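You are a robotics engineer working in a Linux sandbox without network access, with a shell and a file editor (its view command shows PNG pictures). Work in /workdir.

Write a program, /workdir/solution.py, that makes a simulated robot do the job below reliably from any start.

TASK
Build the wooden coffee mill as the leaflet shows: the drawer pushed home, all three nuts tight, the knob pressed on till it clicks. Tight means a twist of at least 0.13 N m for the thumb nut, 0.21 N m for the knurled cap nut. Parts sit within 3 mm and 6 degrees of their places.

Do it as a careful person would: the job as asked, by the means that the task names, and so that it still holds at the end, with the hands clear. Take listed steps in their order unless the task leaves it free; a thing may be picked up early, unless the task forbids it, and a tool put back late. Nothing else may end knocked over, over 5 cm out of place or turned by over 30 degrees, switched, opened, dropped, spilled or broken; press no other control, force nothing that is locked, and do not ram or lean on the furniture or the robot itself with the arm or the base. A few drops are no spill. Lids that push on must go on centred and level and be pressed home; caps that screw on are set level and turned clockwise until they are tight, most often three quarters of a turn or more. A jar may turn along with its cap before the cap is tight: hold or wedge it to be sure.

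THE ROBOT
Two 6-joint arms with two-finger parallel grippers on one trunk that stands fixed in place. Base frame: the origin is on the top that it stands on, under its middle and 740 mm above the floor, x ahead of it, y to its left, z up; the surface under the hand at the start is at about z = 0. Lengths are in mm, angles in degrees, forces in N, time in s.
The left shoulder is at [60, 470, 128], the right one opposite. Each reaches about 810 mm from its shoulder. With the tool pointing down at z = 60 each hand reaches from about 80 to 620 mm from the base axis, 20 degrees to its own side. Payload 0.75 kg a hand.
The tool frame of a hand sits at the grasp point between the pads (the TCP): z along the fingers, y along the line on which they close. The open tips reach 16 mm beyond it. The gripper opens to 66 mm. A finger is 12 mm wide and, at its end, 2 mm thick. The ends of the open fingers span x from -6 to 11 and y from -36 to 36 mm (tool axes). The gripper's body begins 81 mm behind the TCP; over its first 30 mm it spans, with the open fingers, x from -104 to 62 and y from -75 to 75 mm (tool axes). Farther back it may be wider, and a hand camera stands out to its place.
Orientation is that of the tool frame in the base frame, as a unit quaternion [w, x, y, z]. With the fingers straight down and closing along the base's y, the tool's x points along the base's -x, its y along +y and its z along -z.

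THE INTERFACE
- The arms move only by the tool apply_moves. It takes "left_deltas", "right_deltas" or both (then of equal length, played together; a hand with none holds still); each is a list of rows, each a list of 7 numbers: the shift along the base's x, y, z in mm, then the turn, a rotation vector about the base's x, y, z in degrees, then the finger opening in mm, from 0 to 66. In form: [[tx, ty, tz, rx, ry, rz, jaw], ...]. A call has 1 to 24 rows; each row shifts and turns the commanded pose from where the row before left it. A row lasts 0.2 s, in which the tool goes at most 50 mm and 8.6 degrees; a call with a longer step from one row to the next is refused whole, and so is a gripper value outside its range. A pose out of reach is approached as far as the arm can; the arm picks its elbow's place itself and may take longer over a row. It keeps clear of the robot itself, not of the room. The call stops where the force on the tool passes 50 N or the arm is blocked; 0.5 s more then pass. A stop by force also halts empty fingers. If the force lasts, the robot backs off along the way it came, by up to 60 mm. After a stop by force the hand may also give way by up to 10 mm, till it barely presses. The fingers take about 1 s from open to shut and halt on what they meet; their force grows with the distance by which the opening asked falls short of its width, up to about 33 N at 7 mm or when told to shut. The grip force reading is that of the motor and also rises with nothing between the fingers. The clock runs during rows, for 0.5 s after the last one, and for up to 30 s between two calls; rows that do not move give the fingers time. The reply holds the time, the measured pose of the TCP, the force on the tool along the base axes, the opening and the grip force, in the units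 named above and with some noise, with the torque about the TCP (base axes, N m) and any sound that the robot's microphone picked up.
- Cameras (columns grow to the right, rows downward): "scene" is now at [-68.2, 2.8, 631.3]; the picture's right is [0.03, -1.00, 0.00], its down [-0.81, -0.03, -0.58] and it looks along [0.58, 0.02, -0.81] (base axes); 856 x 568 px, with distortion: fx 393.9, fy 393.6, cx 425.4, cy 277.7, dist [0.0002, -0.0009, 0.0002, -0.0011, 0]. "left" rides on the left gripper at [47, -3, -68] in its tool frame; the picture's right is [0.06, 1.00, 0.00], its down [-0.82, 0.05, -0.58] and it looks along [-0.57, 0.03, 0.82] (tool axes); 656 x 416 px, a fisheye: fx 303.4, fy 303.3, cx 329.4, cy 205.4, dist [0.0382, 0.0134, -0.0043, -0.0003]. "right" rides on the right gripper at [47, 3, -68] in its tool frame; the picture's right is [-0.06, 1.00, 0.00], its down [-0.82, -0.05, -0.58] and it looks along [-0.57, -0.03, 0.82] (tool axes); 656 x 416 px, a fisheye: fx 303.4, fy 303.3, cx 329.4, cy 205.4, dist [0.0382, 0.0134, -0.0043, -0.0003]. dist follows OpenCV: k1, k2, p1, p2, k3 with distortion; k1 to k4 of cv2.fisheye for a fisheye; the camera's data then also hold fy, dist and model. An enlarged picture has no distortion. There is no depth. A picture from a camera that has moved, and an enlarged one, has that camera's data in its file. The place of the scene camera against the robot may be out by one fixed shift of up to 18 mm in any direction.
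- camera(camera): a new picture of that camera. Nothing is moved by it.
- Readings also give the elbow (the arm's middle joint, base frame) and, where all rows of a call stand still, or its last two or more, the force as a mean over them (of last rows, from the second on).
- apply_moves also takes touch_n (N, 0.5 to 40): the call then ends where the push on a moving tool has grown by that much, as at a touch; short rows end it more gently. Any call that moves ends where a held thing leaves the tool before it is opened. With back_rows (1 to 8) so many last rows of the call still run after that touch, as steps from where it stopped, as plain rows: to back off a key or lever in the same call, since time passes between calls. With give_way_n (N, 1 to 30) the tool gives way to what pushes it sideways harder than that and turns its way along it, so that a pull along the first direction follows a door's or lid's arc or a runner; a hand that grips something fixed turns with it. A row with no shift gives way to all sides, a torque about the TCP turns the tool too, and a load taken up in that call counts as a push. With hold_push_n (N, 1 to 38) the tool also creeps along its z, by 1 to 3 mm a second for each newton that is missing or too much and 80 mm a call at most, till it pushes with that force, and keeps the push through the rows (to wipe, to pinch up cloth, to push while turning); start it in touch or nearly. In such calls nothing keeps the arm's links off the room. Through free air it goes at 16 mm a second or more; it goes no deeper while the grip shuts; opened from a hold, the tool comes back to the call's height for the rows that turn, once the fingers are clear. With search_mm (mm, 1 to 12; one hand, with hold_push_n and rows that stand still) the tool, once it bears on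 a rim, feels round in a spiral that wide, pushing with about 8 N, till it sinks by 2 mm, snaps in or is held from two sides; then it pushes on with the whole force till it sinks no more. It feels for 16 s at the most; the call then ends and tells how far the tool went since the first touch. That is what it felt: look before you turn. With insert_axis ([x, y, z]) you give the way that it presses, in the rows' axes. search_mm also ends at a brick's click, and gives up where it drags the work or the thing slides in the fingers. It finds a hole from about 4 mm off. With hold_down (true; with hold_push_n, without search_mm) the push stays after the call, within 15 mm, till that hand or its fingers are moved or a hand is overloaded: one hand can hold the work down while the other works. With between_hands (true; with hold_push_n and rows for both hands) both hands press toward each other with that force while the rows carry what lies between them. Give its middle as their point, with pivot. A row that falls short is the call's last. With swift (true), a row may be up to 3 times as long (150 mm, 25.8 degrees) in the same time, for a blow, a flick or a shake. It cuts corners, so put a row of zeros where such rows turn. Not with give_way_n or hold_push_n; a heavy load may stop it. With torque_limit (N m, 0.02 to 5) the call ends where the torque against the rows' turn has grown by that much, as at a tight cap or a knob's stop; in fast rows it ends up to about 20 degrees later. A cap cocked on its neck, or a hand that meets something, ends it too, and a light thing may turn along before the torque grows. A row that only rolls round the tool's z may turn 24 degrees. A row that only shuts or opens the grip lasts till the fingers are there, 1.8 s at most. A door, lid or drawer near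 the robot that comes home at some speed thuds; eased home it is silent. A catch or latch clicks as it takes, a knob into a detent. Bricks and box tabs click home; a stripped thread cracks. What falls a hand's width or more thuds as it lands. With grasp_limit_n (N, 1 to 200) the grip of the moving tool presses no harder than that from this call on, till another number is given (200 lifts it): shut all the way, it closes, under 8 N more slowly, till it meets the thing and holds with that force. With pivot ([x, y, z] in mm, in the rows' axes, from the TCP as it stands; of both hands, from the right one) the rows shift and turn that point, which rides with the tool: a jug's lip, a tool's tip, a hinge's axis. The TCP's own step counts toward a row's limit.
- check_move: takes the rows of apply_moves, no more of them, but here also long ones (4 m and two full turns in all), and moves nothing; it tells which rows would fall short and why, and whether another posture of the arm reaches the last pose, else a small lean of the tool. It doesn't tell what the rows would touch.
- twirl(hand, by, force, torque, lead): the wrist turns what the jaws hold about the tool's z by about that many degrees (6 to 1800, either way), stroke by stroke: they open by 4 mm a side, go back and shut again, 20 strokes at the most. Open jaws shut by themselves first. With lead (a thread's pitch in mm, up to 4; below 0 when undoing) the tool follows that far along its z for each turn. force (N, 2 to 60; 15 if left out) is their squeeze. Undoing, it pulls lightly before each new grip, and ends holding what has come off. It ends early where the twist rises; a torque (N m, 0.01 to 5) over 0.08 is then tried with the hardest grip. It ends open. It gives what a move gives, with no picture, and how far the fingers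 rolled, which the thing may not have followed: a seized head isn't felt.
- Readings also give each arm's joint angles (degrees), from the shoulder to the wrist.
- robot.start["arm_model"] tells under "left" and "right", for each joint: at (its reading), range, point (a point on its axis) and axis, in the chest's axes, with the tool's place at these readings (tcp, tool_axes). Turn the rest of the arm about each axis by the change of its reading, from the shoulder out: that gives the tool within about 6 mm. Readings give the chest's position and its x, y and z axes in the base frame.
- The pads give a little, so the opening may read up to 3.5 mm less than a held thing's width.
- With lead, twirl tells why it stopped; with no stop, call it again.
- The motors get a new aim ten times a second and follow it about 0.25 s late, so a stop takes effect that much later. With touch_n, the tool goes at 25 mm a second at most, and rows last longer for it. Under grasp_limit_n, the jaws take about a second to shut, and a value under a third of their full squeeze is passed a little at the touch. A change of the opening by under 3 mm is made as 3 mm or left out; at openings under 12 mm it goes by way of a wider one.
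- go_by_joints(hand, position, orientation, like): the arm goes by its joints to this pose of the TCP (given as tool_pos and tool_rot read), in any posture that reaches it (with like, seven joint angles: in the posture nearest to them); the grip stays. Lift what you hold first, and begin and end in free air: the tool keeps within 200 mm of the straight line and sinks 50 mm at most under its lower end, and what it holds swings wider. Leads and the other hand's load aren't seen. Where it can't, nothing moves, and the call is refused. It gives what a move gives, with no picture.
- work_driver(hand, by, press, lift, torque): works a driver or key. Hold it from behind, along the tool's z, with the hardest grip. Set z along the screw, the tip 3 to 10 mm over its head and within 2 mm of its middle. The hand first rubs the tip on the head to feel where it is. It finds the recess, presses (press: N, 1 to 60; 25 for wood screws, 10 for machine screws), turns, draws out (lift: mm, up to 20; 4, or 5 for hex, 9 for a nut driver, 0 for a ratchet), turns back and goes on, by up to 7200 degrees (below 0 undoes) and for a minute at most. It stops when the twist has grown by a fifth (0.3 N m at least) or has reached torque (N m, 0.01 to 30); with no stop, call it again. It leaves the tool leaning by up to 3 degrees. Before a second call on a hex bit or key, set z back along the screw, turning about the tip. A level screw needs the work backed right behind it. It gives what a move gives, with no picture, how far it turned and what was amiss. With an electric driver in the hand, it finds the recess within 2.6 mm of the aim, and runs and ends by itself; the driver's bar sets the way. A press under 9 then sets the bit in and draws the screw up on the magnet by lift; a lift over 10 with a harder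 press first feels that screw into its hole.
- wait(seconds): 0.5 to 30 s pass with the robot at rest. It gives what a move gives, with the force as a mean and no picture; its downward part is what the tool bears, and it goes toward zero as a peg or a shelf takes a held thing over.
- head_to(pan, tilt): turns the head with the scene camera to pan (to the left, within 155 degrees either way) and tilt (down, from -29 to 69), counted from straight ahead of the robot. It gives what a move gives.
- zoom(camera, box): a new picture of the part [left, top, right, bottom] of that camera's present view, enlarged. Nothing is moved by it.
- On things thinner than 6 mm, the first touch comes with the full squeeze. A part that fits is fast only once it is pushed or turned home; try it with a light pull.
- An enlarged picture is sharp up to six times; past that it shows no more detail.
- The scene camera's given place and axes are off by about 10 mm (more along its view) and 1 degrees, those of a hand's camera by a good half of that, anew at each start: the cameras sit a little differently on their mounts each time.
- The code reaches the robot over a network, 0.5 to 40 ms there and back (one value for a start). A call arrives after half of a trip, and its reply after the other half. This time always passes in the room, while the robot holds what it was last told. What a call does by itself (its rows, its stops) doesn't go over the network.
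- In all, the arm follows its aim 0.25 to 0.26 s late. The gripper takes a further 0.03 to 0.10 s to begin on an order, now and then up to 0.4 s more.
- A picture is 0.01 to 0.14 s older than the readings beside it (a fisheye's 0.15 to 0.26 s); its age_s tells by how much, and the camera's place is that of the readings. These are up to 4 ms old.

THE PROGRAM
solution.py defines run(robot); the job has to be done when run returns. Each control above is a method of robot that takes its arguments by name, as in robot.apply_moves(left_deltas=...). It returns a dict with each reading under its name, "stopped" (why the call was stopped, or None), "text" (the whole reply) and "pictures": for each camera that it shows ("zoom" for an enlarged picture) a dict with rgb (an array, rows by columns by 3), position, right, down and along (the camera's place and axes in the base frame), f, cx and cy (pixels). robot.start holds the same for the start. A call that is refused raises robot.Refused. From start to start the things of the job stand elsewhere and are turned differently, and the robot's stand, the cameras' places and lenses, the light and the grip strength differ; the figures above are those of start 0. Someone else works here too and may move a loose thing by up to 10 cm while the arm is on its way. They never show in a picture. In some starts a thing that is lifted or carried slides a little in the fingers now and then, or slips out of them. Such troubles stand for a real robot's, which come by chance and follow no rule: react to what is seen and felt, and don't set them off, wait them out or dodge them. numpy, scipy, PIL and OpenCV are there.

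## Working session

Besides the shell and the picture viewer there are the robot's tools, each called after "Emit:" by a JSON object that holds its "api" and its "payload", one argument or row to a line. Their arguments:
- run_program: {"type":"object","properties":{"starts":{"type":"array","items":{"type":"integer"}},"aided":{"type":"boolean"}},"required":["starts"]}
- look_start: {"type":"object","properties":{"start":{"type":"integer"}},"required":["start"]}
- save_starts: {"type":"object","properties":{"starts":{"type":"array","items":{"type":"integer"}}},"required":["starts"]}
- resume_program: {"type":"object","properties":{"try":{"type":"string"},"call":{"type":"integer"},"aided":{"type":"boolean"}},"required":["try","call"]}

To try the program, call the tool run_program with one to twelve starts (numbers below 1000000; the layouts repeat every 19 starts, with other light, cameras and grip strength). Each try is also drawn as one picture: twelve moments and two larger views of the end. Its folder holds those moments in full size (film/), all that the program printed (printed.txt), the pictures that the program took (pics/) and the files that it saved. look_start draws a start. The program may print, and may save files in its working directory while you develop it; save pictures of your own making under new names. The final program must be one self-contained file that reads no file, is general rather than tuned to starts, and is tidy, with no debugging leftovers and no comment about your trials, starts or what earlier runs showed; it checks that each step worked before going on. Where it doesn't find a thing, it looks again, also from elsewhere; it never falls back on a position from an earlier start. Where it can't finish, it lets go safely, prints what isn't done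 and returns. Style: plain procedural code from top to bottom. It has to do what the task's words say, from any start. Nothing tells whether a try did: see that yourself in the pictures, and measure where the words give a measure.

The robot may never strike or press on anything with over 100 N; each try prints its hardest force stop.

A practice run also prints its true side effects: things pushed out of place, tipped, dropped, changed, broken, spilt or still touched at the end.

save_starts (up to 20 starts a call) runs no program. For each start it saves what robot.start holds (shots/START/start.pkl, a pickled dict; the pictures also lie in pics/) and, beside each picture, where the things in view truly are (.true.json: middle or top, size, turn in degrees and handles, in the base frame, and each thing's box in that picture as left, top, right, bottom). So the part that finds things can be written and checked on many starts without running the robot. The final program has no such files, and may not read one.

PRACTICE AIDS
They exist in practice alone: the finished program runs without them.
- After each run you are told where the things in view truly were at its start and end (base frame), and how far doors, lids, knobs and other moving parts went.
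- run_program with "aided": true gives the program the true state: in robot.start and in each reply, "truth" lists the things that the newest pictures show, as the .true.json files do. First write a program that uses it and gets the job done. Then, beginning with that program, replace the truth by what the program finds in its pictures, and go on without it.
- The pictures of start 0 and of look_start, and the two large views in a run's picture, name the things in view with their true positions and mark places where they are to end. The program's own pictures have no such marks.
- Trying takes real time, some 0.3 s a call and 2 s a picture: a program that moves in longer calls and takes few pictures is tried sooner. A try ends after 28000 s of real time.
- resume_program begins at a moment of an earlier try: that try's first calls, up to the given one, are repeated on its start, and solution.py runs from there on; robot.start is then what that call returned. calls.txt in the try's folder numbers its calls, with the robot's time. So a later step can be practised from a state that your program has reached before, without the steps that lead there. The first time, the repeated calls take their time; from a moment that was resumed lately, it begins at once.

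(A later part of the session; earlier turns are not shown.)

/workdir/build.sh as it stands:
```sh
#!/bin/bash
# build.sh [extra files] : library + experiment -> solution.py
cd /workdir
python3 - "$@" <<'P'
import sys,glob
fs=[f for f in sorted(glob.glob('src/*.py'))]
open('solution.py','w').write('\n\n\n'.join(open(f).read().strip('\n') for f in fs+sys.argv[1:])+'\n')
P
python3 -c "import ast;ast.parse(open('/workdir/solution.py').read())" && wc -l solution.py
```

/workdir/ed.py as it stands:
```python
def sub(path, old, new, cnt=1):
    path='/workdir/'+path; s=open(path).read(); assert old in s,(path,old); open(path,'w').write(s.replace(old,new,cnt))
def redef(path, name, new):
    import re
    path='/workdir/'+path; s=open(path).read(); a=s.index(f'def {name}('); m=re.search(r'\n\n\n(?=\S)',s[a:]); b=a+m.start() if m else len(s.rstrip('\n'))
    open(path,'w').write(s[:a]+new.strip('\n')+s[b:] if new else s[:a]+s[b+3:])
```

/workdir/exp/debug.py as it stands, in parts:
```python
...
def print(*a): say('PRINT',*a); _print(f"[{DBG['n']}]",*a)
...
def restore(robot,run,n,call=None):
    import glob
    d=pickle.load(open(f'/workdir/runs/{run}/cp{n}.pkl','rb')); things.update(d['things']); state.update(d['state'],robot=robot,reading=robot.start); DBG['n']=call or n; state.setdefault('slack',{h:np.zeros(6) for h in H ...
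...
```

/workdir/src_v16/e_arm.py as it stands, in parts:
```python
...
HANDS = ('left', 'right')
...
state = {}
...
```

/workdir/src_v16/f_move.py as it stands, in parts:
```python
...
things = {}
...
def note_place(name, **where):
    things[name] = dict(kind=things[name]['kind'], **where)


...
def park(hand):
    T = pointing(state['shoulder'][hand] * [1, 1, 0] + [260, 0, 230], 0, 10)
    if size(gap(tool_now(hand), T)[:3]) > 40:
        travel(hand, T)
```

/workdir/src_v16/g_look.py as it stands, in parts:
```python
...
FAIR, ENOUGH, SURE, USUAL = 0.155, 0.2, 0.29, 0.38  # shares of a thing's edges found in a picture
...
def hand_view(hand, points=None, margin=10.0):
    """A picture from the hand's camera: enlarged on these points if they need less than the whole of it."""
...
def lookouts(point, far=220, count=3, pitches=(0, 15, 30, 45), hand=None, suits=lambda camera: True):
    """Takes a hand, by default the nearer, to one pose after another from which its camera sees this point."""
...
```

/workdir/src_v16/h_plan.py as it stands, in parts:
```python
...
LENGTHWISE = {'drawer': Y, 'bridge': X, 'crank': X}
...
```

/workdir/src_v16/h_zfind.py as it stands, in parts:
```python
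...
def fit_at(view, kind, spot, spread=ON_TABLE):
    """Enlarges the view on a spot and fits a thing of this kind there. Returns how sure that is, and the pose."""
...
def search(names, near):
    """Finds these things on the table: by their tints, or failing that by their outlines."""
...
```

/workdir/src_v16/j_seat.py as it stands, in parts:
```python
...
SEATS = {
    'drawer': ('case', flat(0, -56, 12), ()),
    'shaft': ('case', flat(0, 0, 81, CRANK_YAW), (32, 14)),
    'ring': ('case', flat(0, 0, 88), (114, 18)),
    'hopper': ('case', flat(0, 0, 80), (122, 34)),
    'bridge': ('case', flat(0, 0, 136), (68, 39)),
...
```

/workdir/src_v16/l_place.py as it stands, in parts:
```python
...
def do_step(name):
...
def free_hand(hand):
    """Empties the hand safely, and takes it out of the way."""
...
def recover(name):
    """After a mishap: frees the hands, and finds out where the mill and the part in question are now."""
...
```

View /workdir/runs/043_start17/film.png

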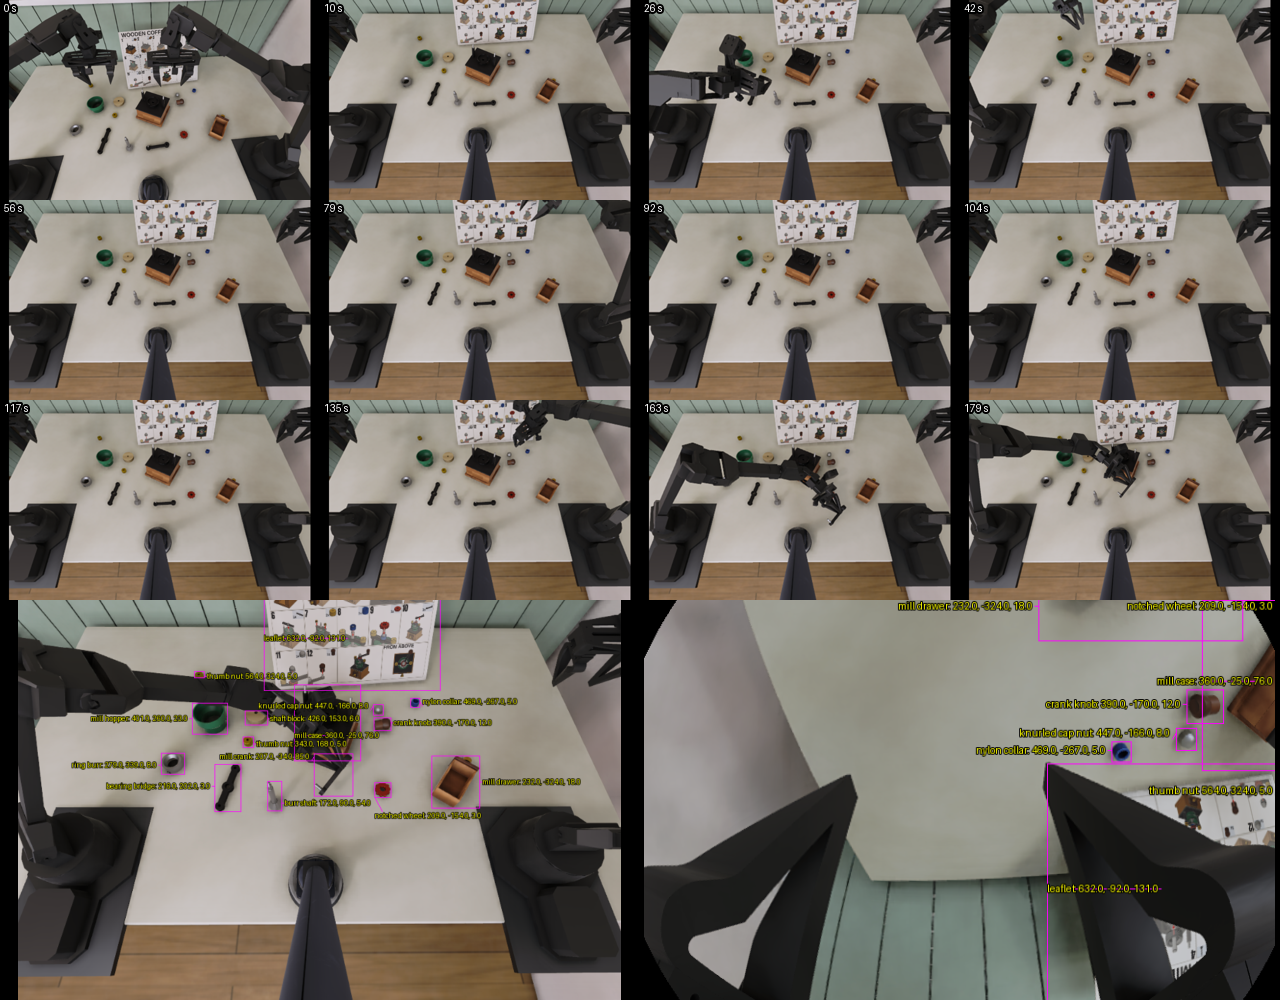

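```bash
cd /workdir && sed -n 215,262p src/j_seat.py; cat src/i_pick.py; python3 lg.py 43_0 80 143 '^(?!.*fit )' | cut -c1-170 | tail -70
```

```text
def take(name):
    """Takes a part up so that it can go into the mill, if need be by way of other places on the table."""
    for relays_left in (3, 2, 1, 0):
        if name == 'ring':
            see_lugs()
        cost, *plan = plan_for(name, place_of(name))
        if cost <= 8 or not relays_left:
            break
        detour, *first = plan_relay(name, lambda at: min(plan_for(name, at)[0], 60 + tilt_of(at) / 3))
        say('relay', name, cost, detour, first[:1], first and first[-1][:3, 3], first and tilt_of(first[-1]))
        if detour + (10 if name == 'shaft' else 2) >= cost:
            break
        relay(name, *first)
    if cost == np.inf:
        if not can_take(name):
            shove_clear(name)
        raise Failed(f'no grip brings the {name} into the mill')
    hand, grip, width, goal = plan
    say('=====', name, cost, hand, 'pitch', 180 - tilt_of(grip))
    return hand, pick(hand, name, grip, width, goal)


def is_home(name, at):
    miss = gap(np.eye(4), inv(seat_of(name)) @ at)
    return (-miss[1] < 2.0 if name == 'drawer' else miss[2] < (7 if name == 'knob' else 3.5)) and size(miss[3:5]) < 6


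def look_at_seat(name):
    """Looks from the side whether a part is at its seat or over it. Returns its pose, if it is."""
    seat, dots = in_case(seat_of(name)), carry(seat_of(name), all_dots(shape_of(name)))
    yaws = FACETS.get(things[name]['kind'], {'shaft': range(-30, 30, 10), 'crank': range(-9, 10, 3)}.get(name, [0]))
    shifts = np.arange(0, 90, 1.5)[:, None] * -Y if name == 'drawer' else np.arange(0, 22, 1.5)[:, None] * Z
    spread = (0.7, 3, 0.7, 1, 1, 1) if name == 'drawer' else (0.7, 0.7, 3, 3, 3, 10)
    point = carry(seat_of(name), (0, -15, 30)) if name == 'drawer' else dots[dots[:, 2] > dots[:, 2].max() - 20].mean(0)

    def in_sight(eye):
        return (~hidden(all_but(name), dots[::len(dots) // 150 + 1], eye)).mean()

    def suits(camera):
        right, down, ahead = carry(inv(camera) @ place_of('case'), 80 * Z)
        return size([right / 2, down]) < 0.85 * ahead and in_sight(camera[:3, 3]) >= 0.6 * most

    most = max(in_sight(point + 130 * (heading(side) + Z)) for side in ROUND[::3])
    fits = [(None, ENOUGH)]
    for hand in lookouts(point, 180, 4, (36, 24, 12, 0), suits=suits):
        close = hand_view(hand, dots, 22)
        try:
            see_mill([hand_view(hand), close], 15)
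# ---------------------------------------------------------------- taking things up and setting them down

FACETS = {'thumb nut': (0, 10, -10), 'cap nut': (0, 10, -10), 'wheel': (0, 12, -12)}  # yaws at which to seek the knurls


def dots_of(name):
    return carry(place_of(name), all_dots(shape_of(name)))


def turned_by_lugs(at, view):
    """The ring's pose with its lugs where the picture shows them; among all its edges they count for little."""
    body, *lugs = SHAPES['ring']
    others, scale = placed([body], at) + solids_around('ring'), pixels_per_mm(view, at[:3, 3])
    shifts = 0.3 * scale * np.stack(np.meshgrid([-1, 0, 1], [-1, 0, 1]), -1).reshape(-1, 1, 2)

    def score(yaw):
        T = at @ flat(0, 0, 0, yaw)
        pixels, normals = edge_pixels(view, T, *visible_edges(lugs, T, view, others))
        found = (agreement(view, pixels + shifts, normals, 0.2 * scale) - 0.3).sum(1).max()
        believed = (0.5 if len(pixels) > 25 else 1.5) * np.exp(-(yaw / 4) ** 2)
        return found / np.sqrt(len(pixels) + 40) + believed

    say('lugs', *max(((yaw, round(score(yaw), 1)) for yaw in np.arange(-90, 90, 1.5)), key=lambda p: p[1]))
    return at @ flat(0, 0, 0, max(np.arange(-90, 90, 1.5), key=score))


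def see_on_table(hand, name, within):
    """Looks at a thing near where it is believed to be, and corrects that belief."""
    state['handled'] = name
    view = hand_view(hand, dots_of(name), within * 0.7)
    at, share = fit_near(shape_of(name), spun(place_of(name), FACETS.get(things[name]['kind'], [0])), view, within,
                         ON_TABLE, solids_around(name))
    if share < FAIR:
        raise Failed(f'the {name} is not where it was')
    note_place(name, at=turned_by_lugs(at, view) if name == 'ring' else at)


def see_lugs():
    """The ring's lugs show only from close by, and its grip depends on them."""
    for hand in lookouts(place_of('ring')[:3, 3], 170, 2, (15, 0, 30)):
        see_on_table(hand, 'ring', 20)


def see_in_hand(hand, name, view, within=5.0):
    """Corrects the belief of how a thing sits in the fingers, where it may slide or swing. False if it isn't seen."""
    tool, others, yaws = tool_now(hand), solids_around(name), FACETS.get(things[name]['kind'], [0])
    at, share = fit_near(shape_of(name), spun(place_of(name), yaws), view, within, (4, 4, 4, 4, 4, 4), others)
    if share < 0.75 * max(things[name].get('share', 0.4), 0.33):
        poses = [T for swing in range(-40, 41, 10) for out in range(-5, 36 if name == 'shaft' else 11, 5)
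                 for T in spun(tool @ pose((0, 0, out), (0, swing, 0)) @ state['gripped'], yaws)]
        moved = fit_near(shape_of(name), poses, hand_view(hand, dots_of(name), 18), 12, (6, 4, 6, 4, 10, 4), others)
        if moved[1] > 1.15 * max(share, ENOUGH):
            at, share = moved
    if share > FAIR:
        note_place(name, held=(hand, inv(tool) @ at), share=share)
    return share > FAIR


def alike(name, at, wanted):
    """The thing's pose with that turn about its axis, among those that make no difference, nearest to the wanted."""
    turn = yaw_of(inv(at) @ wanted)
    period = PERIOD.get(things[name]['kind'])
    return at @ flat(0, 0, 0, turn - wrap(turn, period) if period else turn)


def grasp(hand, name, grip, width):
    planned, dots = place_of(name), carry(inv(grip), all_dots(shape_of(name)))
    near = np.clip(TIP[2] - dots[np.abs(dots[:, 0]) < 10, 2].min() + 11, 22, 36)  # where the tips are still clear of it
    state.update(handled=name, trying=((hand, name), planned @ grip))

    def aim(back):
        return alike(name, place_of(name), planned) @ grip @ pose(-back * Z)

    park(other(hand))
    state['jaw'][hand] = wide_for(width)
    travel(hand, aim(HOVER))
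    see_on_table(hand, name, 20)
    if size(gap(planned @ grip, aim(0))[3:]) > 15:
        raise Failed(f'the {name} is turned otherwise than it seemed')
    glide(hand, aim(near))
    see_on_table(hand, name, 5)
    if size(carry(inv(aim(0)), tool_now(hand)[:3, 3])[:2]) > 3:
        settle(hand, aim(near - 3), aim(0)[:3, 2], 2.0)
    if creep(hand, aim(0), aim(0)[:3, 2]) > 5:
        raise Failed(f'the fingers do not get round the {name}')
    set_jaw(hand, 0, grasp_limit_n=200)
    if not width - 5 < reading(hand, 'finger_gap') < width + 3:
        raise Failed(f'the fingers did not shut on the {name}')
    state['gripped'] = inv(tool_now(hand)) @ place_of(name)
    note_place(name, held=(hand, state['gripped']))
    del state['trying']


def pick(hand, name, grip, width, goal):
    """Takes a thing up. Returns its goal, turned about its axis so that the tool gets there as it was planned."""
    grasp(hand, name, grip, width)
    firm = reading(hand, 'finger_gap')
    rise(hand, 25)
    if not see_in_hand(hand, name, hand_view(hand, dots_of(name), 6)) and reading(hand, 'finger_gap') < firm - 1.5:
        raise Failed(f'the {name} slipped in the fingers')
    return alike(name, goal, goal @ grip @ things[name]['held'][1])


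def let_go(hand, name, **where):
    relax(hand)
    note_place(name, **where)
    set_jaw(hand, loose_for(reading(hand, 'finger_gap') + 2))


def tool_for(name, at):
    """The pose of the tool that has the held thing at this place."""
    return at @ inv(things[name]['held'][1])


def set_down(hand, name, at):
    travel(hand, lifted(tool_for(name, at), 25))
    creep(hand, tool_for(name, lifted(at, -2)), -Z, give=4.0)
    let_go(hand, name, at=come_to_rest(name, place_of(name)))
    back_off(hand, 40)


def slide_case(hand, grip, width, goal):
    """The case is too heavy to carry, so it is slid over the table."""
    grasp(hand, 'case', grip, width)
    level, lead, firm = np.array([1, 1, 0, 0, 0, 1]), np.zeros(6), reading(hand, 'finger_gap')
    for _ in range(20):
        start = tool_now(hand)
        step = gap(start, tool_for('case', goal)) * level
        if size(step[:3]) < 4 and abs(step[5]) < 3 or size(lead[:3]) > 70 or reading(hand, 'finger_gap') < firm - 2.5:
            break
        step /= max(1, size(step[:3]) / 25, abs(step[5]) / 15)
        glide(hand, nudge(start, step), 5.0)
        lead += step - gap(start, tool_now(hand)) * level
    at = place_of('case')
    let_go(hand, 'case', at=flat(*at[:2, 3], 0, yaw_of(at)))
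    back_off(hand, 90)
    find_mill()
[80] FIT_AT right cap nut [484 -151] 0.38 [486 -147 .3] 0
[80] PRINT survey off: ['leaflet 11', 'drawer 8', 'hopper 7', 'collar 7', 'thumb nut 1 6', 'thumb nut 2 7', 'block 6'] case [-1.1 -4.4 -.8] 273 s
[80] CHECKPOINT surveyed resume at 78 144.6
[81] move right 11 cmd [-150 -273 107] got [-147 -271 118] at [322 -471 228] F [8.2 -.3 2.2] gap 66.1
[82] move left 13 cmd [74 -288 -149] got [61 -288 -151] at [382 184 78] F [-7.7 6.5 .2] gap 40.0
[84] move left 4 cmd [-1.3 7.6 -42] got [2 5.2 -36] at [384 189 42] F [.4 -1.3 4] gap 40.0
[86] move left 5 cmd [-1.9 -3.6 -11.9] got [-1.9 -.4 -15.5] at [382 188 26] F [-2.3 2.9 2.6] gap 40.0
[87] move left 5 cmd [1 -2 -5.7] got [1.1 -1.8 -5.3] at [383 187 21] F [-.5 -.3 4] gap 40.0
[88] move left 3 cmd [.3 .6 -2.9] got [.2 -1.6 -1.9] at [384 185 19.2] F [2.5 -1.6 3.5] gap 40.0
[89] move left 3 cmd [0 0 0] got [-.2 -.3 .1] at [383 185 19.3] F [-2.5 1.6 4] gap 24.7 {'grasp_limit_n': 200}
[90] move left 5 cmd [4.7 -3.6 43] got [-1.1 .6 28] at [382 185 47] F [-.7 -.4 -7.6] gap 24.7
[93] move left 25 cmd [-319 -3.9 16.2] got [-309 -9.6 33] at [73 176 81] F [1.2 -1.5 2.5] gap 24.7
[94] move left 5 cmd [-1.2 -.6 -11.3] got [-.9 -.2 -13.5] at [72 175 67] F [1.9 -.2 2.4] gap 24.7
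[95] move left 5 cmd [.6 .7 -9.4] got [-.4 .2 -10.3] at [72 176 57] F [2.4 -1.8 2.4] gap 24.7
[96] move left 4 cmd [1.3 -.1 -3] got [.1 .7 -3.2] at [72 176 54] F [-1.8 -.1 3.7] gap 24.7
[98] move left 3 cmd [0 0 0] got [0 .1 -.1] at [72 176 54] F [-2.1 3.6 -.1] gap 34.6
[99] move left 7 cmd [43 1.1 10.8] got [42 .7 11.8] at [114 177 65] F [-5.7 6.1 2.5] gap 34.6
[99] PRINT upset failed bridge the left arm finds no way
[100] move left 8 cmd [51 2.2 16.1] got [50 1.2 16] at [164 178 81] F [-6.6 6.3 2.8] gap 34.6
[101] move left 21 cmd [148 292 148] got [157 290 148] at [320 468 229] F [7.1 -.7 4.1] gap 34.6
[102] move right 12 cmd [-3.9 334 -4.8] got [-4.4 328 -7.9] at [317 -143 220] F [-6.2 -7.7 -3.8] gap 66.1
[104] move right 12 cmd [3.9 -334 4.8] got [3.4 -327 8.9] at [320 -470 229] F [8.3 .8 4] gap 66.1
[107] FIT_AT scene bridge [580 642] 0.07 [636 697 12.8] 90
[108] move left 12 cmd [273 203 -103] got [272 208 -105] at [593 676 124] F [-12.5 -4.4 -1.2] gap 34.6
[109] move left 3 cmd [0 0 0] got [.8 .3 .1] at [594 677 124] F [-8.7 -3.3 .1] gap 65.5
[111] FIT_AT left bridge [640 694] 0.12 [610 709 -.6] 0
[112] move left 15 cmd [38 -111 25] got [37 -113 18.4] at [630 564 143] F [-19.6 .5 -3.4] gap 65.5
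[114] FIT_AT left bridge [640 694] 0.16 [691 664 13.4] 90
[114] relay bridge inf inf [] [] []
[114] SHOVE bridge inf [] []
[114] PRINT again no grip brings the bridge into the mill
[114] CHECKPOINT failed resume at 112 206.6
[115] move left 17 cmd [-311 -93 78] got [-309 -95 86] at [322 469 228] F [7.9 -.6 3.7] gap 65.5
[116] move right 12 cmd [-3.8 334 -5.5] got [-4.8 324 -7.9] at [315 -146 221] F [-5.8 -7.5 -3.9] gap 66.1
[118] move right 12 cmd [3.8 -333 5.5] got [3.4 -323 8.7] at [319 -468 230] F [8 .7 3.4] gap 66.1
[119] move left 12 cmd [303 183 -90] got [300 187 -91] at [622 656 137] F [-15.5 -5 -2] gap 65.5
[121] move left 13 cmd [-304 -184 90] got [-303 -185 94] at [319 470 231] F [7 0 2.1] gap 65.5
[124] FIT_AT scene bridge [578 642] 0.08 [639 700 12.9] 90
[125] move left 12 cmd [276 207 -103] got [278 208 -106] at [597 679 125] F [-15.6 -5.5 -2.2] gap 65.5
[127] FIT_AT left bridge [642 696] 0.12 [614 710 -1.8] 0
[128] move left 8 cmd [-84 -98 60] got [-86 -96 54] at [512 582 178] F [12.5 2 .9] gap 65.5
[130] FIT_AT left bridge [642 696] 0.06 [610 719 .6] 0
[131] move left 9 cmd [99 59 -23] got [101 57 -18.4] at [612 639 160] F [-17.8 -5.8 -3.6] gap 65.5
[133] move left 13 cmd [-180 40 -20] got [-184 54 -17.2] at [428 693 143] F [7.5 7.9 -1] gap 65.5
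[135] move left 12 cmd [-109 -207 91] got [-108 -223 87] at [320 471 230] F [.4 .9 -5.8] gap 65.5
[138] FIT_AT scene bridge [518 640] 0.11 [537 624 .2] 0
[139] FIT_AT scene bridge [90 172] 0.49 [76 181 .8] 0
[140] move left 14 cmd [-235 -244 -120] got [-245 -239 -113] at [75 231 117] F [1.2 -7.6 1.7] gap 65.5
[142] FIT_AT left bridge [76 181] 0.45 [68 179 -.6] 0
[142] PRINT Stopped: 'int' object is not subscriptable. Not done: drawer, shaft, ring, hopper, bridge, thumb nut 1, thumb nut 2, collar, wheel, crank, cap nut, knob
[143] move left 14 cmd [236 245 117] got [247 240 115] at [322 471 232] F [-6.3 .4 -5.4] gap 65.5
[143] CHECKPOINT resume at 143 263.9
[143] PRINT real time 419 {'go_by_joints': (3, 2), 'apply_moves': (57, 161), 'camera': (19, 24), 'head_to': (7, 9), 'zoom': (57, 98)} began 00:26:36
```

```bash
cd /workdir && cat src/h_zfind.py; grep -n "ENOUGH\s*=\|FAIR\s*=\|FAIR,\|ENOUGH," src/*.py | head
```

```text
# ---------------------------------------------------------------- finding things on the table
# A tint is a colour against the table's, in logarithms: how bright, how much redder than green, greener than blue.

BARE, IRON, STEEL = (-0.1, 0, 0), (-1.45, 0.04, 0.04), (-0.35, 0, 0.02)
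TINTS = {'case': IRON, 'drawer': (-0.9, 0.37, 0.43), 'hopper': (-1.2, -0.5, 0.3), 'bridge': IRON, 'crank': IRON,
         'wheel': (-1.2, 1.1, 0.4), 'collar': (-0.8, -0.35, -0.45), 'thumb nut': (-0.7, 0.2, 0.95),
         'knob': (-0.95, 0.3, 0.25), 'ring': STEEL, 'shaft': STEEL, 'block': (-0.2, 0.07, 0.28), 'cap nut': STEEL}
RESTS = {'case': [0], 'drawer': [0, 90, 180, 270], 'hopper': [0, 75, 180], 'bridge': [0, 90], 'crank': [0, 90, 270, 180],
         'knob': [83, 0, 180, 134], 'ring': [0, 90, 180], 'shaft': [0, 96], 'cap nut': [0, 90, 180, 121, 147],
         'thumb nut': [0, 90], 'collar': [0, 90], 'wheel': [0, 90], 'block': [0, 90]}  # the tilts at which things can lie
PLATES = [box(-185, 185, y - 120, y + 120, 0, 3, spacing=30) for y in (-470, 470)]  # dark, under the arms
PANS = (0, 70, -70, 140, -140)
CELL = 2.5
GRID = np.stack(np.meshgrid(np.arange(-500, 800, CELL), np.arange(-700, 700, CELL), 0.0), -1)[:, :, 0]

# How dark the leaflet is, from 0 to 9, in squares of 15 mm: twenty rows from its top down.
INK = """
0445445443345554246330000000 1222233221231122221222100021 2000342001530002220023300052 0010000100000100011200014300
0286200443000310034421048800 0799501554002551145543048720 0688403853002431255455354551 1012011111120111333334432221
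3000221001530004420015410021 0032000100000000000000001200 0043000241010420003810004200 0355200454023210030300015410
0343100443025453145421024310 1011111010113223122343112100 4000333001600000400111113000 0000000000000046200003889300
0021000170000078500003979300 0021010050000399800003979400 1134321220000398600002787300 2343123111111113111111121111
"""


def free_pixels(view, plates=PLATES):
    """Where the picture shows neither the robot nor a thing that is already known."""
    covered = np.zeros(view['rgb'].shape[:2], np.uint8)
    hands = [body for hand in HANDS for body in placed(hand_solids(reading(hand, 'finger_gap')), tool_now(hand))]
    for body in solids_around() + ROBOT + plates + hands:
        dots = all_dots([body])
        dots = dots[carry(inv(view['at']), dots)[:, 2] > 25]
        if len(dots):
            cv2.fillConvexPoly(covered, cv2.convexHull(project(view, dots).astype(np.int32)), 1)
    return cv2.dilate(covered, np.ones((7, 7), np.uint8)) == 0


def on_grid(view, image, height):
    """The image as it would lie on a level at this height; zero where the view doesn't reach."""
    pixels = project(view, GRID + height * Z)
    return sample(image.astype(np.float32), pixels) * in_frame(view, pixels)


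def soft(image, width):
    return cv2.GaussianBlur(image, (0, 0), width)


def cells_in(outline):
    mask = np.zeros(GRID.shape[:2], np.uint8)
    return cv2.fillConvexPoly(mask, cv2.convexHull(((outline - GRID[0, 0, :2]) / CELL).astype(np.int32)), 1) > 0


def likeness(tints, tint):
    return np.exp(-0.5 * (((tints - tint) / [0.45, *[0.06 + 0.25 * size(tint[1:])] * 2]) ** 2).sum(-1))


def chart(view):
    """What a view shows of the table: its free pixels, their tints and slopes, and the cells that lie on the table."""
    free = free_pixels(view)
    bare = (on_grid(view, free, 0) > 0.9) & cells_in(state['table'])
    if bare.sum() < 300:
        return None
    logs = np.log(view['rgb'].astype(np.float32) + 12)
    red, green, blue = np.moveaxis(logs - np.median(sample(logs, project(view, GRID[bare])), 0), -1, 0)
    tints = np.dstack([(red + green + blue) / 3, red - green, green - blue])
    slopes = np.array([cv2.Sobel(soft(logs, 1.0), cv2.CV_32F, dx, 1 - dx) / 8 for dx in (1, 0)])
    slopes /= np.sqrt((slopes ** 2).sum((0, 3)) + 0.05 ** 2)[..., None]
    patches = ndimage.label(on_grid(view, likeness(tints, BARE) * ((slopes ** 2).sum((0, 3)) < 0.3), 0) > 0.3)[0]
    top = bare | np.isin(patches, patches[bare & (patches > 0)])
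    top = cells_in(GRID[top, :2]) & (from_shoulders(GRID).min(0) < 660)
    if place_of('leaflet') is not None:
        top &= carry(inv(place_of('leaflet')), GRID)[..., 1] < 80
    return free, tints, slopes, top


def likely_spots(view, kind):
    """Places where the view shows a patch of this kind's tint and size, with edges all round and table beyond."""
    charted, dots = chart(view), all_dots(SHAPES[kind])
    if charted is None:
        return []
    free, tints, slopes, top = charted
    height, width = dots[:, 2].max() / 2, np.ptp(dots, axis=0)[:2].max() / 3 / CELL
    xx, yy, xy = (soft(on_grid(view, (slopes[i] * slopes[j]).sum(-1) * free, height), width)
                  for i, j in ((0, 0), (1, 1), (0, 1)))
    table, seen = (soft(on_grid(view, image * free, height), 2 * width + 6) for image in (likeness(tints, BARE), 1))
    score = soft(on_grid(view, likeness(tints, TINTS[kind]) * free, height), width) * (table / (seen + 0.05)) ** 2
    score *= np.sqrt(np.abs(xx + yy - 0.9 * np.hypot(xx - yy, 2 * xy))) * (0.15 + 0.85 * top)
    score *= from_shoulders(GRID).min(0) < 740
    peaks = (score == ndimage.maximum_filter(score, int(2 * width) + 9)) & (score > max(0.004, 0.2 * score.max()))
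    return sorted(zip(score[peaks], GRID[peaks]), key=lambda peak: -peak[0])[:5]


def on_spot(kind, poses, spot):
    """The poses shifted so that a thing of this kind touches the table, with its middle over the spot."""
    poses = np.array(poses)
    dots = carry(poses, all_dots(SHAPES[kind]))
    poses[:, :2, 3] += spot[:2] - (dots.min(1) + dots.max(1))[:, :2] / 2
    poses[:, 2, 3] -= dots[..., 2].min(1)
    return poses


def rests(kind, spot, tilt):
    """The poses in which a thing of this kind rests on the spot at this tilt."""
    T, dots = pose(turn=tilt * LENGTHWISE.get(kind, -Y)), all_dots(SHAPES[kind])
    if tilt and kind in ('bridge', 'crank'):
        T = max((pose(turn=slope * Y) @ T for slope in range(-9, 10)), key=lambda at: carry(at, dots - dots.mean(0))[:, 2].min())
    length = size(np.ptp(carry(T, dots), axis=0)[:2])
    yaws = FACETS.get(kind, [0])
    if tilt % 180 or kind in PERIOD:
        yaws = np.arange(0, 360 if tilt % 180 else PERIOD[kind], np.clip(800 / length, 5, 20))
    return on_spot(kind, [flat(0, 0, 0, yaw) @ T for yaw in yaws], spot)


def outlined_spots(view, kind):
    """Places where the view shows the edges of such a thing standing upright, whatever its colour and surroundings."""
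    unknown, found = free_pixels(view, []).astype(np.float32), []
    spots = GRID[::32, ::32].reshape(-1, 3)
    for spot in spots[in_frame(view, project(view, spots)) & (from_shoulders(spots).min(0) < 700)]:
        for score, at, _ in shifts_that_fit(SHAPES[kind], rests(kind, spot, 0)[0], view, 45, [], True):
            pixels = project(view, carry(at, all_dots(SHAPES[kind])))
            found.append((score * (sample(unknown, pixels) * in_frame(view, pixels)).mean(), at[:3, 3] * [1, 1, 0]))
    for _ in range(3):
        if found:
            best = max(found, key=lambda entry: entry[0])
            found = [entry for entry in found if size(entry[1] - best[1]) > 20]
            yield best


def come_to_rest(name, at):
    """How a thing lies after it has been let go in this pose."""
    kind, tilt = things[name]['kind'], tilt_of(at)
    fall = min((rest - tilt for rest in RESTS[kind]), key=abs)
    dots = carry(at, all_dots(SHAPES[kind]))
    return on_spot(kind, [pose(turn=fall * unit(np.cross(Z, at[:3, 2]))) @ at], (dots.min(0) + dots.max(0)) / 2)[0]


def fit_at(view, kind, spot, spread=ON_TABLE):
    """Enlarges the view on a spot and fits a thing of this kind there. Returns how sure that is, and the pose."""
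    dots, free = all_dots(SHAPES[kind]), free_pixels(view, []).astype(np.float32)
    length = np.ptp(dots, axis=0).max()
    within, fits = 8 + 0.3 * length, []
    ways = [rests(kind, spot, tilt) for tilt in RESTS[kind]]
    close = zoom_in(view, carry(np.concatenate(ways), dots[::10]).reshape(-1, 3), within + 5)
    for poses in ways:
        at, share = fit_near(SHAPES[kind], poses, close, within, spread, solids_around() + ROBOT)
        pixels = project(view, carry(at, dots))
        fits.append((share * (0.7 if fits else 1) * min(1.0, (sample(free, pixels) * in_frame(view, pixels)).mean() / 0.7), at))
        if fits[-1][0] > SURE:
            break
    return max(fits, key=lambda fit: fit[0])


def fit_leaflet(view):
    """The upright pose at which the leaflet's ink matches the picture best, and how well, up to 1."""
    sheet = np.stack(np.meshgrid(np.arange(-202.5, 203, 15), np.arange(284.5, -1, -15), 0.0), -1).reshape(-1, 3)
    ink = np.array([float(digit) for digit in INK if digit.isdigit()])
    sheet, dark = carry(SHAPES['leaflet'][0]['at'], sheet), -soft(view['tone'].mean(2), 3)

    def match(places, step):
        poses = np.tile(np.eye(4), (len(places), 1, 1))
        poses[:, :3, :3], poses[:, :2, 3] = euler('Z', [places[:, 2]]), places[:, :2]
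        pixels = project(view, carry(poses, sheet[::step]))
        seen, values = in_frame(view, pixels), sample(dark, pixels)
        values = (values - (values * seen).sum(1, keepdims=True) / (seen.sum(1, keepdims=True) + 1e-9)) * seen
        return unit(values) @ unit(ink[::step] - ink[::step].mean())

    spots = GRID[::5, ::5].reshape(-1, 3)
    spots = spots[in_frame(view, project(view, spots)) & (np.linalg.norm(spots, axis=1) < 850)]
    places = [np.c_[spots[:, :2], bearing(spots.T) - 90 + turn] for turn in range(-45, 46, 6)]
    scores = np.concatenate([match(some, 5) for some in places])
    steps = np.stack(np.meshgrid(*[np.arange(-2, 3)] * 3), -1).reshape(-1, 3) * [3, 3, 1.5]
    places = (np.vstack(places)[np.argsort(-scores)[:30], None] + steps).reshape(-1, 3)
    scores = match(places, 1)
    x, y, yaw = places[scores.argmax()]
    return flat(x, y, 0, yaw), scores.max()


def head_view(pan):
    for hand in HANDS:
        park(hand)
    ask('head_to', pan=pan, tilt=64)
    view = as_view(ask('camera', camera='scene')['pictures']['scene'])
    return dict(view, camera='scene', at=view['at'] @ state['head'])


def correct_head(view, seen, true):
    """Takes the head's camera to sit so that what it saw at one pose is at the other."""
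    state['head'] = state['head'] @ inv(view['at']) @ true @ inv(seen) @ view['at']
    view['at'] = true @ inv(seen) @ view['at']


def find_case():
    for pan in PANS:
        view = head_view(pan)
        for _, spot in likely_spots(view, 'case'):
            share, at = fit_at(view, 'case', spot, (30, 30, 30, 3, 3, 20))
            if share > ENOUGH:
                note_place('case', at=flat(*at[:2, 3], 0, yaw_of(at)))
                correct_head(view, at, place_of('case'))
                return view
    raise Failed('the case is nowhere to be seen')


def find_leaflet():
    best = 0.5
    for pan in PANS:
        at, match = fit_leaflet(head_view(pan))
        if match > best:
            best = match
            note_place('leaflet', at=at)
        if best > 0.75:
            return


def vantage_views(near):
    """One view of the table after another: from the head, and from the hands, beginning near this point."""
    yield head_view(0)
    yield from map(hand_view, lookouts(near, 260, 2))
    yield from map(head_view, PANS[1:])
    spots = table_spots(-60)
    while len(spots):
        near = spots[np.linalg.norm(spots - near, axis=1).argmin()]
        spots = spots[np.linalg.norm(spots - near, axis=1) > 220]
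        yield from map(hand_view, lookouts(near, 260, 1))


def look_closer(name, point):
    if min(distance(body, carry(inv(body['at']), point)) for body in solids_around() + ROBOT) < 3:
        return
    for hand in lookouts(point, 200, 2, (15, 0, 30)):
        share, at = fit_at(hand_view(hand), things[name]['kind'], point)
        if share > FAIR:
            note_place(name, at=at)
        if not FAIR / 2 < share <= FAIR:
            return


def search_view(view, names, spotter, trusted):
    """Seeks these things in one view. What it leaves in doubt, a hand goes to look at."""
    doubts = []
    for name in missing(names):
        kind, guesses = things[name]['kind'], []
        for score, spot in spotter(view, kind):
            share, at = fit_at(view, kind, spot)
            if share > SURE and trusted:
                note_place(name, at=at)
                break
            if share > 0.05:
                guesses.append((score * share, share, name, carry(at, all_dots(SHAPES[kind]).mean(0))))
        doubts += sorted(guesses, key=lambda guess: -guess[0])[:2]
    for _, _, name, point in sorted(doubts, key=lambda doubt: -doubt[1]):
        if missing([name]):
            look_closer(name, point)


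def search(names, near):
    """Finds these things on the table: by their tints, or failing that by their outlines."""
    for spotter in (likely_spots, outlined_spots):
        for number, view in enumerate(vantage_views(near)):
            search_view(view, names, spotter, number == 0 or view['camera'] in HANDS)
            if not missing(names) or number > 1 and not missing(SEATS):
                return
    raise Failed(f'the {missing(names)[0]} is nowhere to be seen')


def survey():
    """Finds everything on the table, and calibrates the cameras and the arms on the way."""
    names = sorted([*SEATS, 'block'], key=lambda name: list(TINTS).index(name.rstrip(' 12')))
    things.update({name: dict(kind=name.rstrip(' 12')) for name in ['case', 'leaflet', *names]})
    for hand in HANDS:
        calibrate_mount(hand, state['robot'].start['pictures'][hand])
    for hand in HANDS:
        relax(hand)
    learn_table()
    view = find_case()
    find_leaflet()
    first = place_of('case')
    calibrate_arms()
    case = place_of('case')
    correct_head(view, min(spun(first, (0, 180)), key=lambda at: abs(gap(at, case)[5])), case)
    find_leaflet()
    learn_table()
    search(names, case[:3, 3] + 120 * unit(case[:3, 3]))
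    learn_table()
src/g_look.py:3:FAIR, ENOUGH, SURE, USUAL = 0.155, 0.2, 0.29, 0.38  # shares of a thing's edges found in a picture
```

```bash
cd /workdir && sed -n 1,75p src/h_spots.py; python3 lg.py 43_13 100 134 '^(?!.*fit )' | cut -c1-170 | tail -40
```

```text
# ---------------------------------------------------------------- choosing places on the table

def loose_things():
    return [name for name, thing in things.items() if 'at' in thing and name != 'case']


def learn_table():
    """The table is only known to be there among the things and the robot's own feet."""
    feet = all_dots(ROBOT)
    dots = np.vstack([feet[feet[:, 0] > 0]] + [dots_of(name) for name in things if not missing([name])])
    state['table'] = cv2.convexHull(dots[dots[:, 2] < 30, :2].astype(np.float32))


def table_spots(margin):
    grid = [(x, y) for x in range(-450, 600, 15) for y in range(-390, 400, 15)]
    return np.array([(x, y, 0.0) for x, y in grid if cv2.pointPolygonTest(state['table'], (x, y), True) > margin])


def from_shoulders(points):
    """How far the points are from each of the shoulders, as seen from above."""
    return np.array([np.linalg.norm((points - state['shoulder'][hand])[..., :2], axis=-1) for hand in HANDS])


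def nearer_hand(point):
    return HANDS[from_shoulders(point).argmin()]


def beyond(value, easy, most):
    """A cost that begins where the value is no longer easy, and has no limit past the most."""
    return np.where(value < most, 4 * (np.maximum(value - easy, 0) / (most - easy)) ** 2, np.inf)


def skyline(solids):
    """The highest dot over each small patch of the table, as far as it may be in a hand's way."""
    dots = all_dots(solids)
    dots = dots[np.argsort(-dots[:, 2])]
    dots = dots[dots[:, 2] < 330]
    return dots[np.unique(np.round(dots[:, :2] / 14), axis=0, return_index=True)[1]]


def outside(points, x, y0, y1):
    """How far points are from a rectangle that reaches this far to both sides of the y axis."""
    u, v = points[..., 0], points[..., 1]
    return np.hypot(np.maximum(np.abs(u) - x, 0), np.maximum(np.maximum(y0 - v, v - y1), 0))


def room_to_work(dots, goals):
    """How much room the dots leave for sliding the case to each of the goals, and for putting the drawer in there."""
    now = place_of('case')
    seen, front = carry(inv(goals), dots), -80 if 'seat' in things['drawer'] else -64
    room = outside(seen, 68, front, 64) - 14 - 0.35 * dots[:, 2]
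    if 'seat' not in things['drawer']:
        room = np.minimum(room, outside(seen, 29, -210, -56) - 20 - 0.45 * np.minimum(dots[:, 2], 130))
    steps = np.array([gap(now, goal) for goal in goals])
    for share in (0.2, 0.4, 0.6, 0.8):
        between = np.tile(now, (len(goals), 1, 1))
        between[:, :3, :3] = euler('Z', [yaw_of(now) + share * steps[:, 5]])
        between[:, :3, 3] += share * steps[:, :3]
        room = np.minimum(room, outside(carry(inv(between), dots), 68, front, 64) - 10)
    return room


def can_take(name):
    return any(pick_costs(hand, name, place_of(name), lambda grip: True).min() < 6 for hand in HANDS)


def hemmed_in(goal):
    """The parts that no hand could take in their turn, if the mill were built at this place."""
    known, names = dict(things), set()
    note_place('case', at=goal)
    for name in SEATS:
        if 'at' in things[name] and not can_take(name):
            names.add(name)
        note_place(name, seat=in_case(seat_of(name)))
    things.update(known)
[100] move right 5 cmd [5.9 2.8 38] got [-0 .3 28] at [346 -305 46] F [1.2 .8 -8.1] gap 11.1
[102] move right 19 cmd [-26 -45 14.4] got [-8.7 -41 34] at [338 -346 79] F [2.2 -1.4 3.6] gap 11.1
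[103] move right 5 cmd [-1.5 .5 -11.8] got [-1.7 .5 -12.6] at [336 -346 67] F [2 -.3 2.1] gap 11.1
[104] move right 5 cmd [4.5 -.7 -8.4] got [1.6 .1 -8.2] at [337 -346 59] F [-6.7 .8 4.7] gap 11.1
[105] move right 4 cmd [-4.1 -.1 -4.4] got [.5 -.5 -4.4] at [338 -346 54] F [2.8 -.1 3.2] gap 11.1
[107] move right 3 cmd [0 0 0] got [.7 -.2 .2] at [338 -346 54] F [-5.6 1.1 2.1] gap 21.2
[108] move right 7 cmd [13.2 -41 16.4] got [10.6 -40 11] at [349 -386 65] F [-1.2 .9 -7.8] gap 21.2
[109] move right 15 cmd [-18.7 -87 174] got [-28 -84 165] at [321 -471 230] F [.3 0 -3.2] gap 21.1
[112] FIT_AT scene crank [308 -355] 0.36 [326 -401 9.4] 90
[112] PRINT UPSET crank -72 seen 90 [(90, [310.0, -366.0, 4.0])]
[112] relay crank inf 3.695935738585257 ['right'] [282 -367 7.5] 43.1256071901425
[113] move right 16 cmd [-8.7 110 -155] got [-6.7 105 -146] at [314 -365 84] F [.5 -1.1 4.8] gap 21.1
[115] move right 4 cmd [-.6 1.1 -36] got [-.6 1.8 -37] at [313 -363 47] F [.7 .6 4.9] gap 21.1
[117] move right 5 cmd [0 -0 -11.9] got [.1 -.9 -12.1] at [313 -364 35] F [-.9 -.4 2.5] gap 21.1
[118] move right 5 cmd [.1 -0 -6.6] got [.9 .6 -6.7] at [314 -363 28] F [1.3 1.7 3.9] gap 21.1
[119] move right 3 cmd [-.8 -.4 -2.8] got [-.6 -.1 -2.3] at [314 -364 26] F [1.9 1.3 3.8] gap 21.1
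[120] move right 3 cmd [0 0 0] got [-.4 .2 -.2] at [313 -363 26] F [1.4 0 4.7] gap 8.1 {'grasp_limit_n': 200}
[121] move right 5 cmd [6 1.9 36] got [.2 -.1 27] at [314 -364 53] F [-.1 .4 -8.3] gap 8.1
[123] move right 18 cmd [-6.8 1 -24] got [5.1 6.4 -8.3] at [319 -357 45] F [1.4 -.9 3.5] gap 8.1
[124] move right 5 cmd [.6 -.1 -11.9] got [1.7 -0 -12.9] at [320 -357 32] F [-.5 -.9 2.3] gap 8.1
[125] move right 5 cmd [-1 -0 -9.4] got [-.1 -.1 -9.4] at [320 -357 23] F [2.3 -.1 3.1] gap 8.1
[126] move right 4 cmd [-.8 .1 -3] got [-.2 .3 -2.4] at [320 -357 20] F [0 0 7.7] gap 8.1
[127] move right 3 cmd [1.4 -.1 -1.3] got [-.1 .3 -.2] at [320 -357 20] F [-6.3 -1.1 9.8] gap 8.1
[128] move right 3 cmd [-2 -.5 -1.9] got [.1 0 -.1] at [320 -357 20] F [-3.4 .6 14.1] gap 8.1
[129] move right 3 cmd [-1.5 -.5 -2] got [0 -0 -.2] at [320 -357 19.8] F [4.1 -3 17.1] gap 8.1
[132] move right 3 cmd [0 0 0] got [-.1 -.1 -0] at [320 -357 20] F [-5.2 -.5 .1] gap 18.1
[133] move right 7 cmd [17.7 -30 32] got [15.8 -30 28] at [336 -387 48] F [-.9 1 -6.5] gap 18.1
[133] PRINT Stopped: 'int' object is not subscriptable. Not done: drawer, shaft, ring, hopper, bridge, thumb nut 1, thumb nut 2, collar, wheel, crank, cap nut, knob
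[134] move right 12 cmd [-10.9 -84 190] got [-15.9 -84 182] at [320 -471 230] F [2.5 -.4 -4.4] gap 18.1
[134] CHECKPOINT resume at 134 231.7
[134] PRINT real time 375 {'zoom': (48, 90), 'apply_moves': (53, 133), 'head_to': (13, 37), 'camera': (15, 20), 'go_by_joints': (5, 4)} began 00:25:45
```

```bash
cd /workdir && python3 - <<'P'
import glob,re,collections
import numpy as np
S=collections.defaultdict(list)
for f in glob.glob('runs/04[013]_*/log.txt')+glob.glob('runs/03[5-8]_*/log.txt'):
    for l in open(f):
        m=re.search(r'FIT_AT (\w+) ([a-z ]+) \[.*?\] (\d\.\d\d)',l)
        if m and m[1]!='scene': S[m[2]].append(float(m[3]))
for k,v in S.items(): print(k,sorted(v))
P
```

```text
cap nut [0.01, 0.01, 0.01, 0.01, 0.01, 0.01, 0.01, 0.01, 0.01, 0.01, 0.01, 0.01, 0.02, 0.02, 0.02, 0.02, 0.02, 0.03, 0.03, 0.03, 0.03, 0.03, 0.03, 0.03, 0.04, 0.04, 0.04, 0.04, 0.05, 0.05, 0.05, 0.05, 0.05, 0.05, 0.07, 0.07, 0.08, 0.11, 0.11, 0.11, 0.18, 0.18, 0.19, 0.19, 0.19, 0.19, 0.2, 0.2, 0.21, 0.22, 0.22, 0.23, 0.23, 0.23, 0.23, 0.24, 0.25, 0.25, 0.25, 0.25, 0.25, 0.25, 0.25, 0.26, 0.26, 0.26, 0.27, 0.27, 0.27, 0.27, 0.27, 0.28, 0.28, 0.28, 0.28, 0.28, 0.28, 0.28, 0.28, 0.28, 0.28, 0.28, 0.29, 0.29, 0.29, 0.29, 0.29, 0.29, 0.3, 0.3, 0.31, 0.32, 0.32, 0.32, 0.32, 0.32, 0.33, 0.33, 0.35, 0.38, 0.38]
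knob [0.17, 0.18, 0.18, 0.18, 0.18, 0.18, 0.18, 0.18, 0.18, 0.27, 0.28, 0.35, 0.36, 0.38, 0.39, 0.39, 0.39, 0.4, 0.45]
ring [0.0, 0.0, 0.0, 0.0, 0.0, 0.0, 0.0, 0.0, 0.0, 0.0, 0.0, 0.0, 0.0, 0.0, 0.0, 0.0, 0.0, 0.01, 0.01, 0.01, 0.01, 0.01, 0.01, 0.01, 0.01, 0.01, 0.01, 0.01, 0.01, 0.01, 0.01, 0.01, 0.01, 0.01, 0.01, 0.01, 0.01, 0.01, 0.01, 0.01, 0.01, 0.01, 0.01, 0.01, 0.01, 0.01, 0.01, 0.01, 0.01, 0.02, 0.02, 0.02, 0.02, 0.02, 0.02, 0.02, 0.02, 0.02, 0.02, 0.02, 0.02, 0.02, 0.02, 0.02, 0.02, 0.02, 0.02, 0.02, 0.02, 0.02, 0.02, 0.02, 0.02, 0.02, 0.02, 0.02, 0.02, 0.02, 0.02, 0.03, 0.03, 0.03, 0.03, 0.03, 0.03, 0.03, 0.03, 0.03, 0.03, 0.03, 0.03, 0.03, 0.03, 0.03, 0.03, 0.03, 0.03, 0.03, 0.03, 0.03, 0.03, 0.03, 0.03, 0.03, 0.03, 0.03, 0.03, 0.03, 0.03, 0.03, 0.03, 0.03, 0.03, 0.03, 0.03, 0.04, 0.04, 0.04, 0.04, 0.04, 0.04, 0.04, 0.04, 0.04, 0.04, 0.04, 0.04, 0.04, 0.04, 0.04, 0.04, 0.04, 0.05, 0.05, 0.05, 0.05, 0.05, 0.05, 0.05, 0.05, 0.05, 0.05, 0.05, 0.05, 0.05, 0.05, 0.05, 0.05, 0.05, 0.05, 0.05, 0.05, 0.06, 0.06, 0.06, 0.06, 0.06, 0.06, 0.06, 0.06, 0.07, 0.07, 0.07, 0.08, 0.08, 0.09, 0.09, 0.21, 0.21, 0.23, 0.28, 0.3, 0.33, 0.33, 0.35, 0.38, 0.38, 0.39, 0.4, 0.44, 0.51]
crank [0.46]
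bridge [0.05, 0.06, 0.06, 0.06, 0.06, 0.06, 0.06, 0.07, 0.07, 0.07, 0.07, 0.08, 0.08, 0.08, 0.08, 0.08, 0.09, 0.09, 0.09, 0.09, 0.09, 0.09, 0.09, 0.1, 0.11, 0.11, 0.11, 0.11, 0.11, 0.12, 0.12, 0.12, 0.12, 0.13, 0.14, 0.15, 0.15, 0.15, 0.15, 0.15, 0.15, 0.15, 0.15, 0.15, 0.16, 0.16, 0.16, 0.17, 0.17, 0.17, 0.18, 0.18, 0.18, 0.18, 0.18, 0.45]
shaft [0.0, 0.0, 0.0, 0.01, 0.01, 0.01, 0.01, 0.01, 0.02, 0.02, 0.02, 0.02, 0.02, 0.02, 0.03, 0.03, 0.03, 0.03, 0.03, 0.03, 0.03, 0.03, 0.03, 0.04, 0.04, 0.04, 0.04, 0.04, 0.04, 0.04, 0.04, 0.04, 0.05, 0.05, 0.05, 0.05, 0.05, 0.06, 0.15, 0.15, 0.16, 0.16, 0.16, 0.16, 0.17, 0.19, 0.19, 0.21, 0.23, 0.25, 0.25, 0.25, 0.25, 0.28, 0.29, 0.3, 0.31, 0.31, 0.32, 0.32, 0.32, 0.33, 0.33, 0.35, 0.36, 0.37, 0.37, 0.38, 0.42]
wheel [0.18, 0.19, 0.21, 0.31, 0.32, 0.33, 0.33, 0.34, 0.34]
block [0.01, 0.04, 0.2, 0.23, 0.25, 0.37, 0.41, 0.42, 0.43]
thumb nut [0.29]
collar [0.33]
```

```bash
cd /workdir && python3 - <<'P'
from ed import *
sub('src/h_zfind.py',"""    for hand in lookouts(point, 200, 2, (15, 0, 30)):
        share, at = fit_at(hand_view(hand), things[name]['kind'], point)
        if share > FAIR:
            note_place(name, at=at)
        if not FAIR / 2 < share <= FAIR:
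            return""","""    needed = ENOUGH if name in LENGTHWISE else FAIR  # straight edges are easily mistaken
    for hand in lookouts(point, 200, 2, (15, 0, 30)):
        share, at = fit_at(hand_view(hand), things[name]['kind'], point)
        if share > needed:
            note_place(name, at=at)
        if not needed / 2 < share <= needed:
            return""")
P
cat exp/res.py; python3 lg.py 41_70 355 380 'CHECK|PRINT'; ls runs/041_start70; awk 'length>130{print FILENAME": "FNR}' src/*.py
```

```text
def _run(robot):
    restore(robot,'036_start33',879,878)
    try:
        recover('knob'); build()
    except Failed as e: print('FAILED',e)
    for hand in HANDS: free_hand(hand); park(hand)
[362] CHECKPOINT hopper resume at 360 630.0
[373] PRINT Trying again, as the bridge slipped from the fingers.
[373] CHECKPOINT failed resume at 373 647.1
calls.txt
cp126.pkl
cp249.pkl
cp283.pkl
cp325.pkl
cp362.pkl
cp373.pkl
cp388.pkl
cp415.pkl
cp428.pkl
cp472.pkl
cp491.pkl
cp528.pkl
cp557.pkl
cp569.pkl
cp630.pkl
cp93.pkl
film
film.png
log.pkl
log.txt
pics
printed.txt
solution.py
src/h_spots.py: 96
```

```bash
cd /workdir && sed -n 88,100p src/h_spots.py; cat > exp/res.py <<'P'
def _run(robot):
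    restore(robot,'041_start70',373,373)
    for k in list(SEATS)[5:]: state['done'].append(k)
    state['done'].remove('crank'); _do=do_step
    try:
        recover('bridge'); do_step('bridge')
    except Failed as e: print('FAILED',e)
    for hand in HANDS: free_hand(hand); park(hand)
P
./build.sh exp/debug.py exp/full.py exp/res.py && python3 chk.py
```

```text
                     for grip, _, cost in GRIPS['drawer'] if not cost and grip[1, 2] > 0.2])
    fitting = {'cap nut': beyond(far[..., 0], 440, 492), 'thumb nut 1': beyond(far[..., 1], 455, 515),
               'thumb nut 2': beyond(far[..., 2], 455, 515), 'shaft': beyond(far[..., 0], 490, 640),
               'drawer': np.array([strain(hand, goals[:, None, None] @ ways).max(2).min(1) for hand in HANDS])}
    shift, turn = np.linalg.norm(goals[:, :2, 3] - now[:2, 3], axis=1), np.abs(wrap(bearing(goals[:, :3, 0].T) - yaw_of(now)))
    costs = (shift + turn > 1) * 2 + shift / 70 + turn / 35
    parts = [name for name in loose_things() if name in SEATS]
    for name in parts:
        relay = (from_shoulders(place_of(name)[:3, 3]) > (535 if 'nut' in name else 590)) * {'shaft': 6, 'drawer': 4}.get(name, 1.5)
        costs += (fitting.get(name, beyond(far[..., 0], 480, 600) / 2) + relay[:, None]).min(0)
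    goals, costs = goals[np.isfinite(costs)], costs[np.isfinite(costs)]
    costs += beyond(-room_to_work(skyline(solids_around('case', *parts) + ROBOT), goals).min(1), -10, 5)
    rooms = {name: room_to_work(skyline(placed(shape_of(name), place_of(name))), goals).min(1) for name in parts}
2744 solution.py
unused ['finger_solids', 'finger_screen', 'Image', 'begin', 'again']
```

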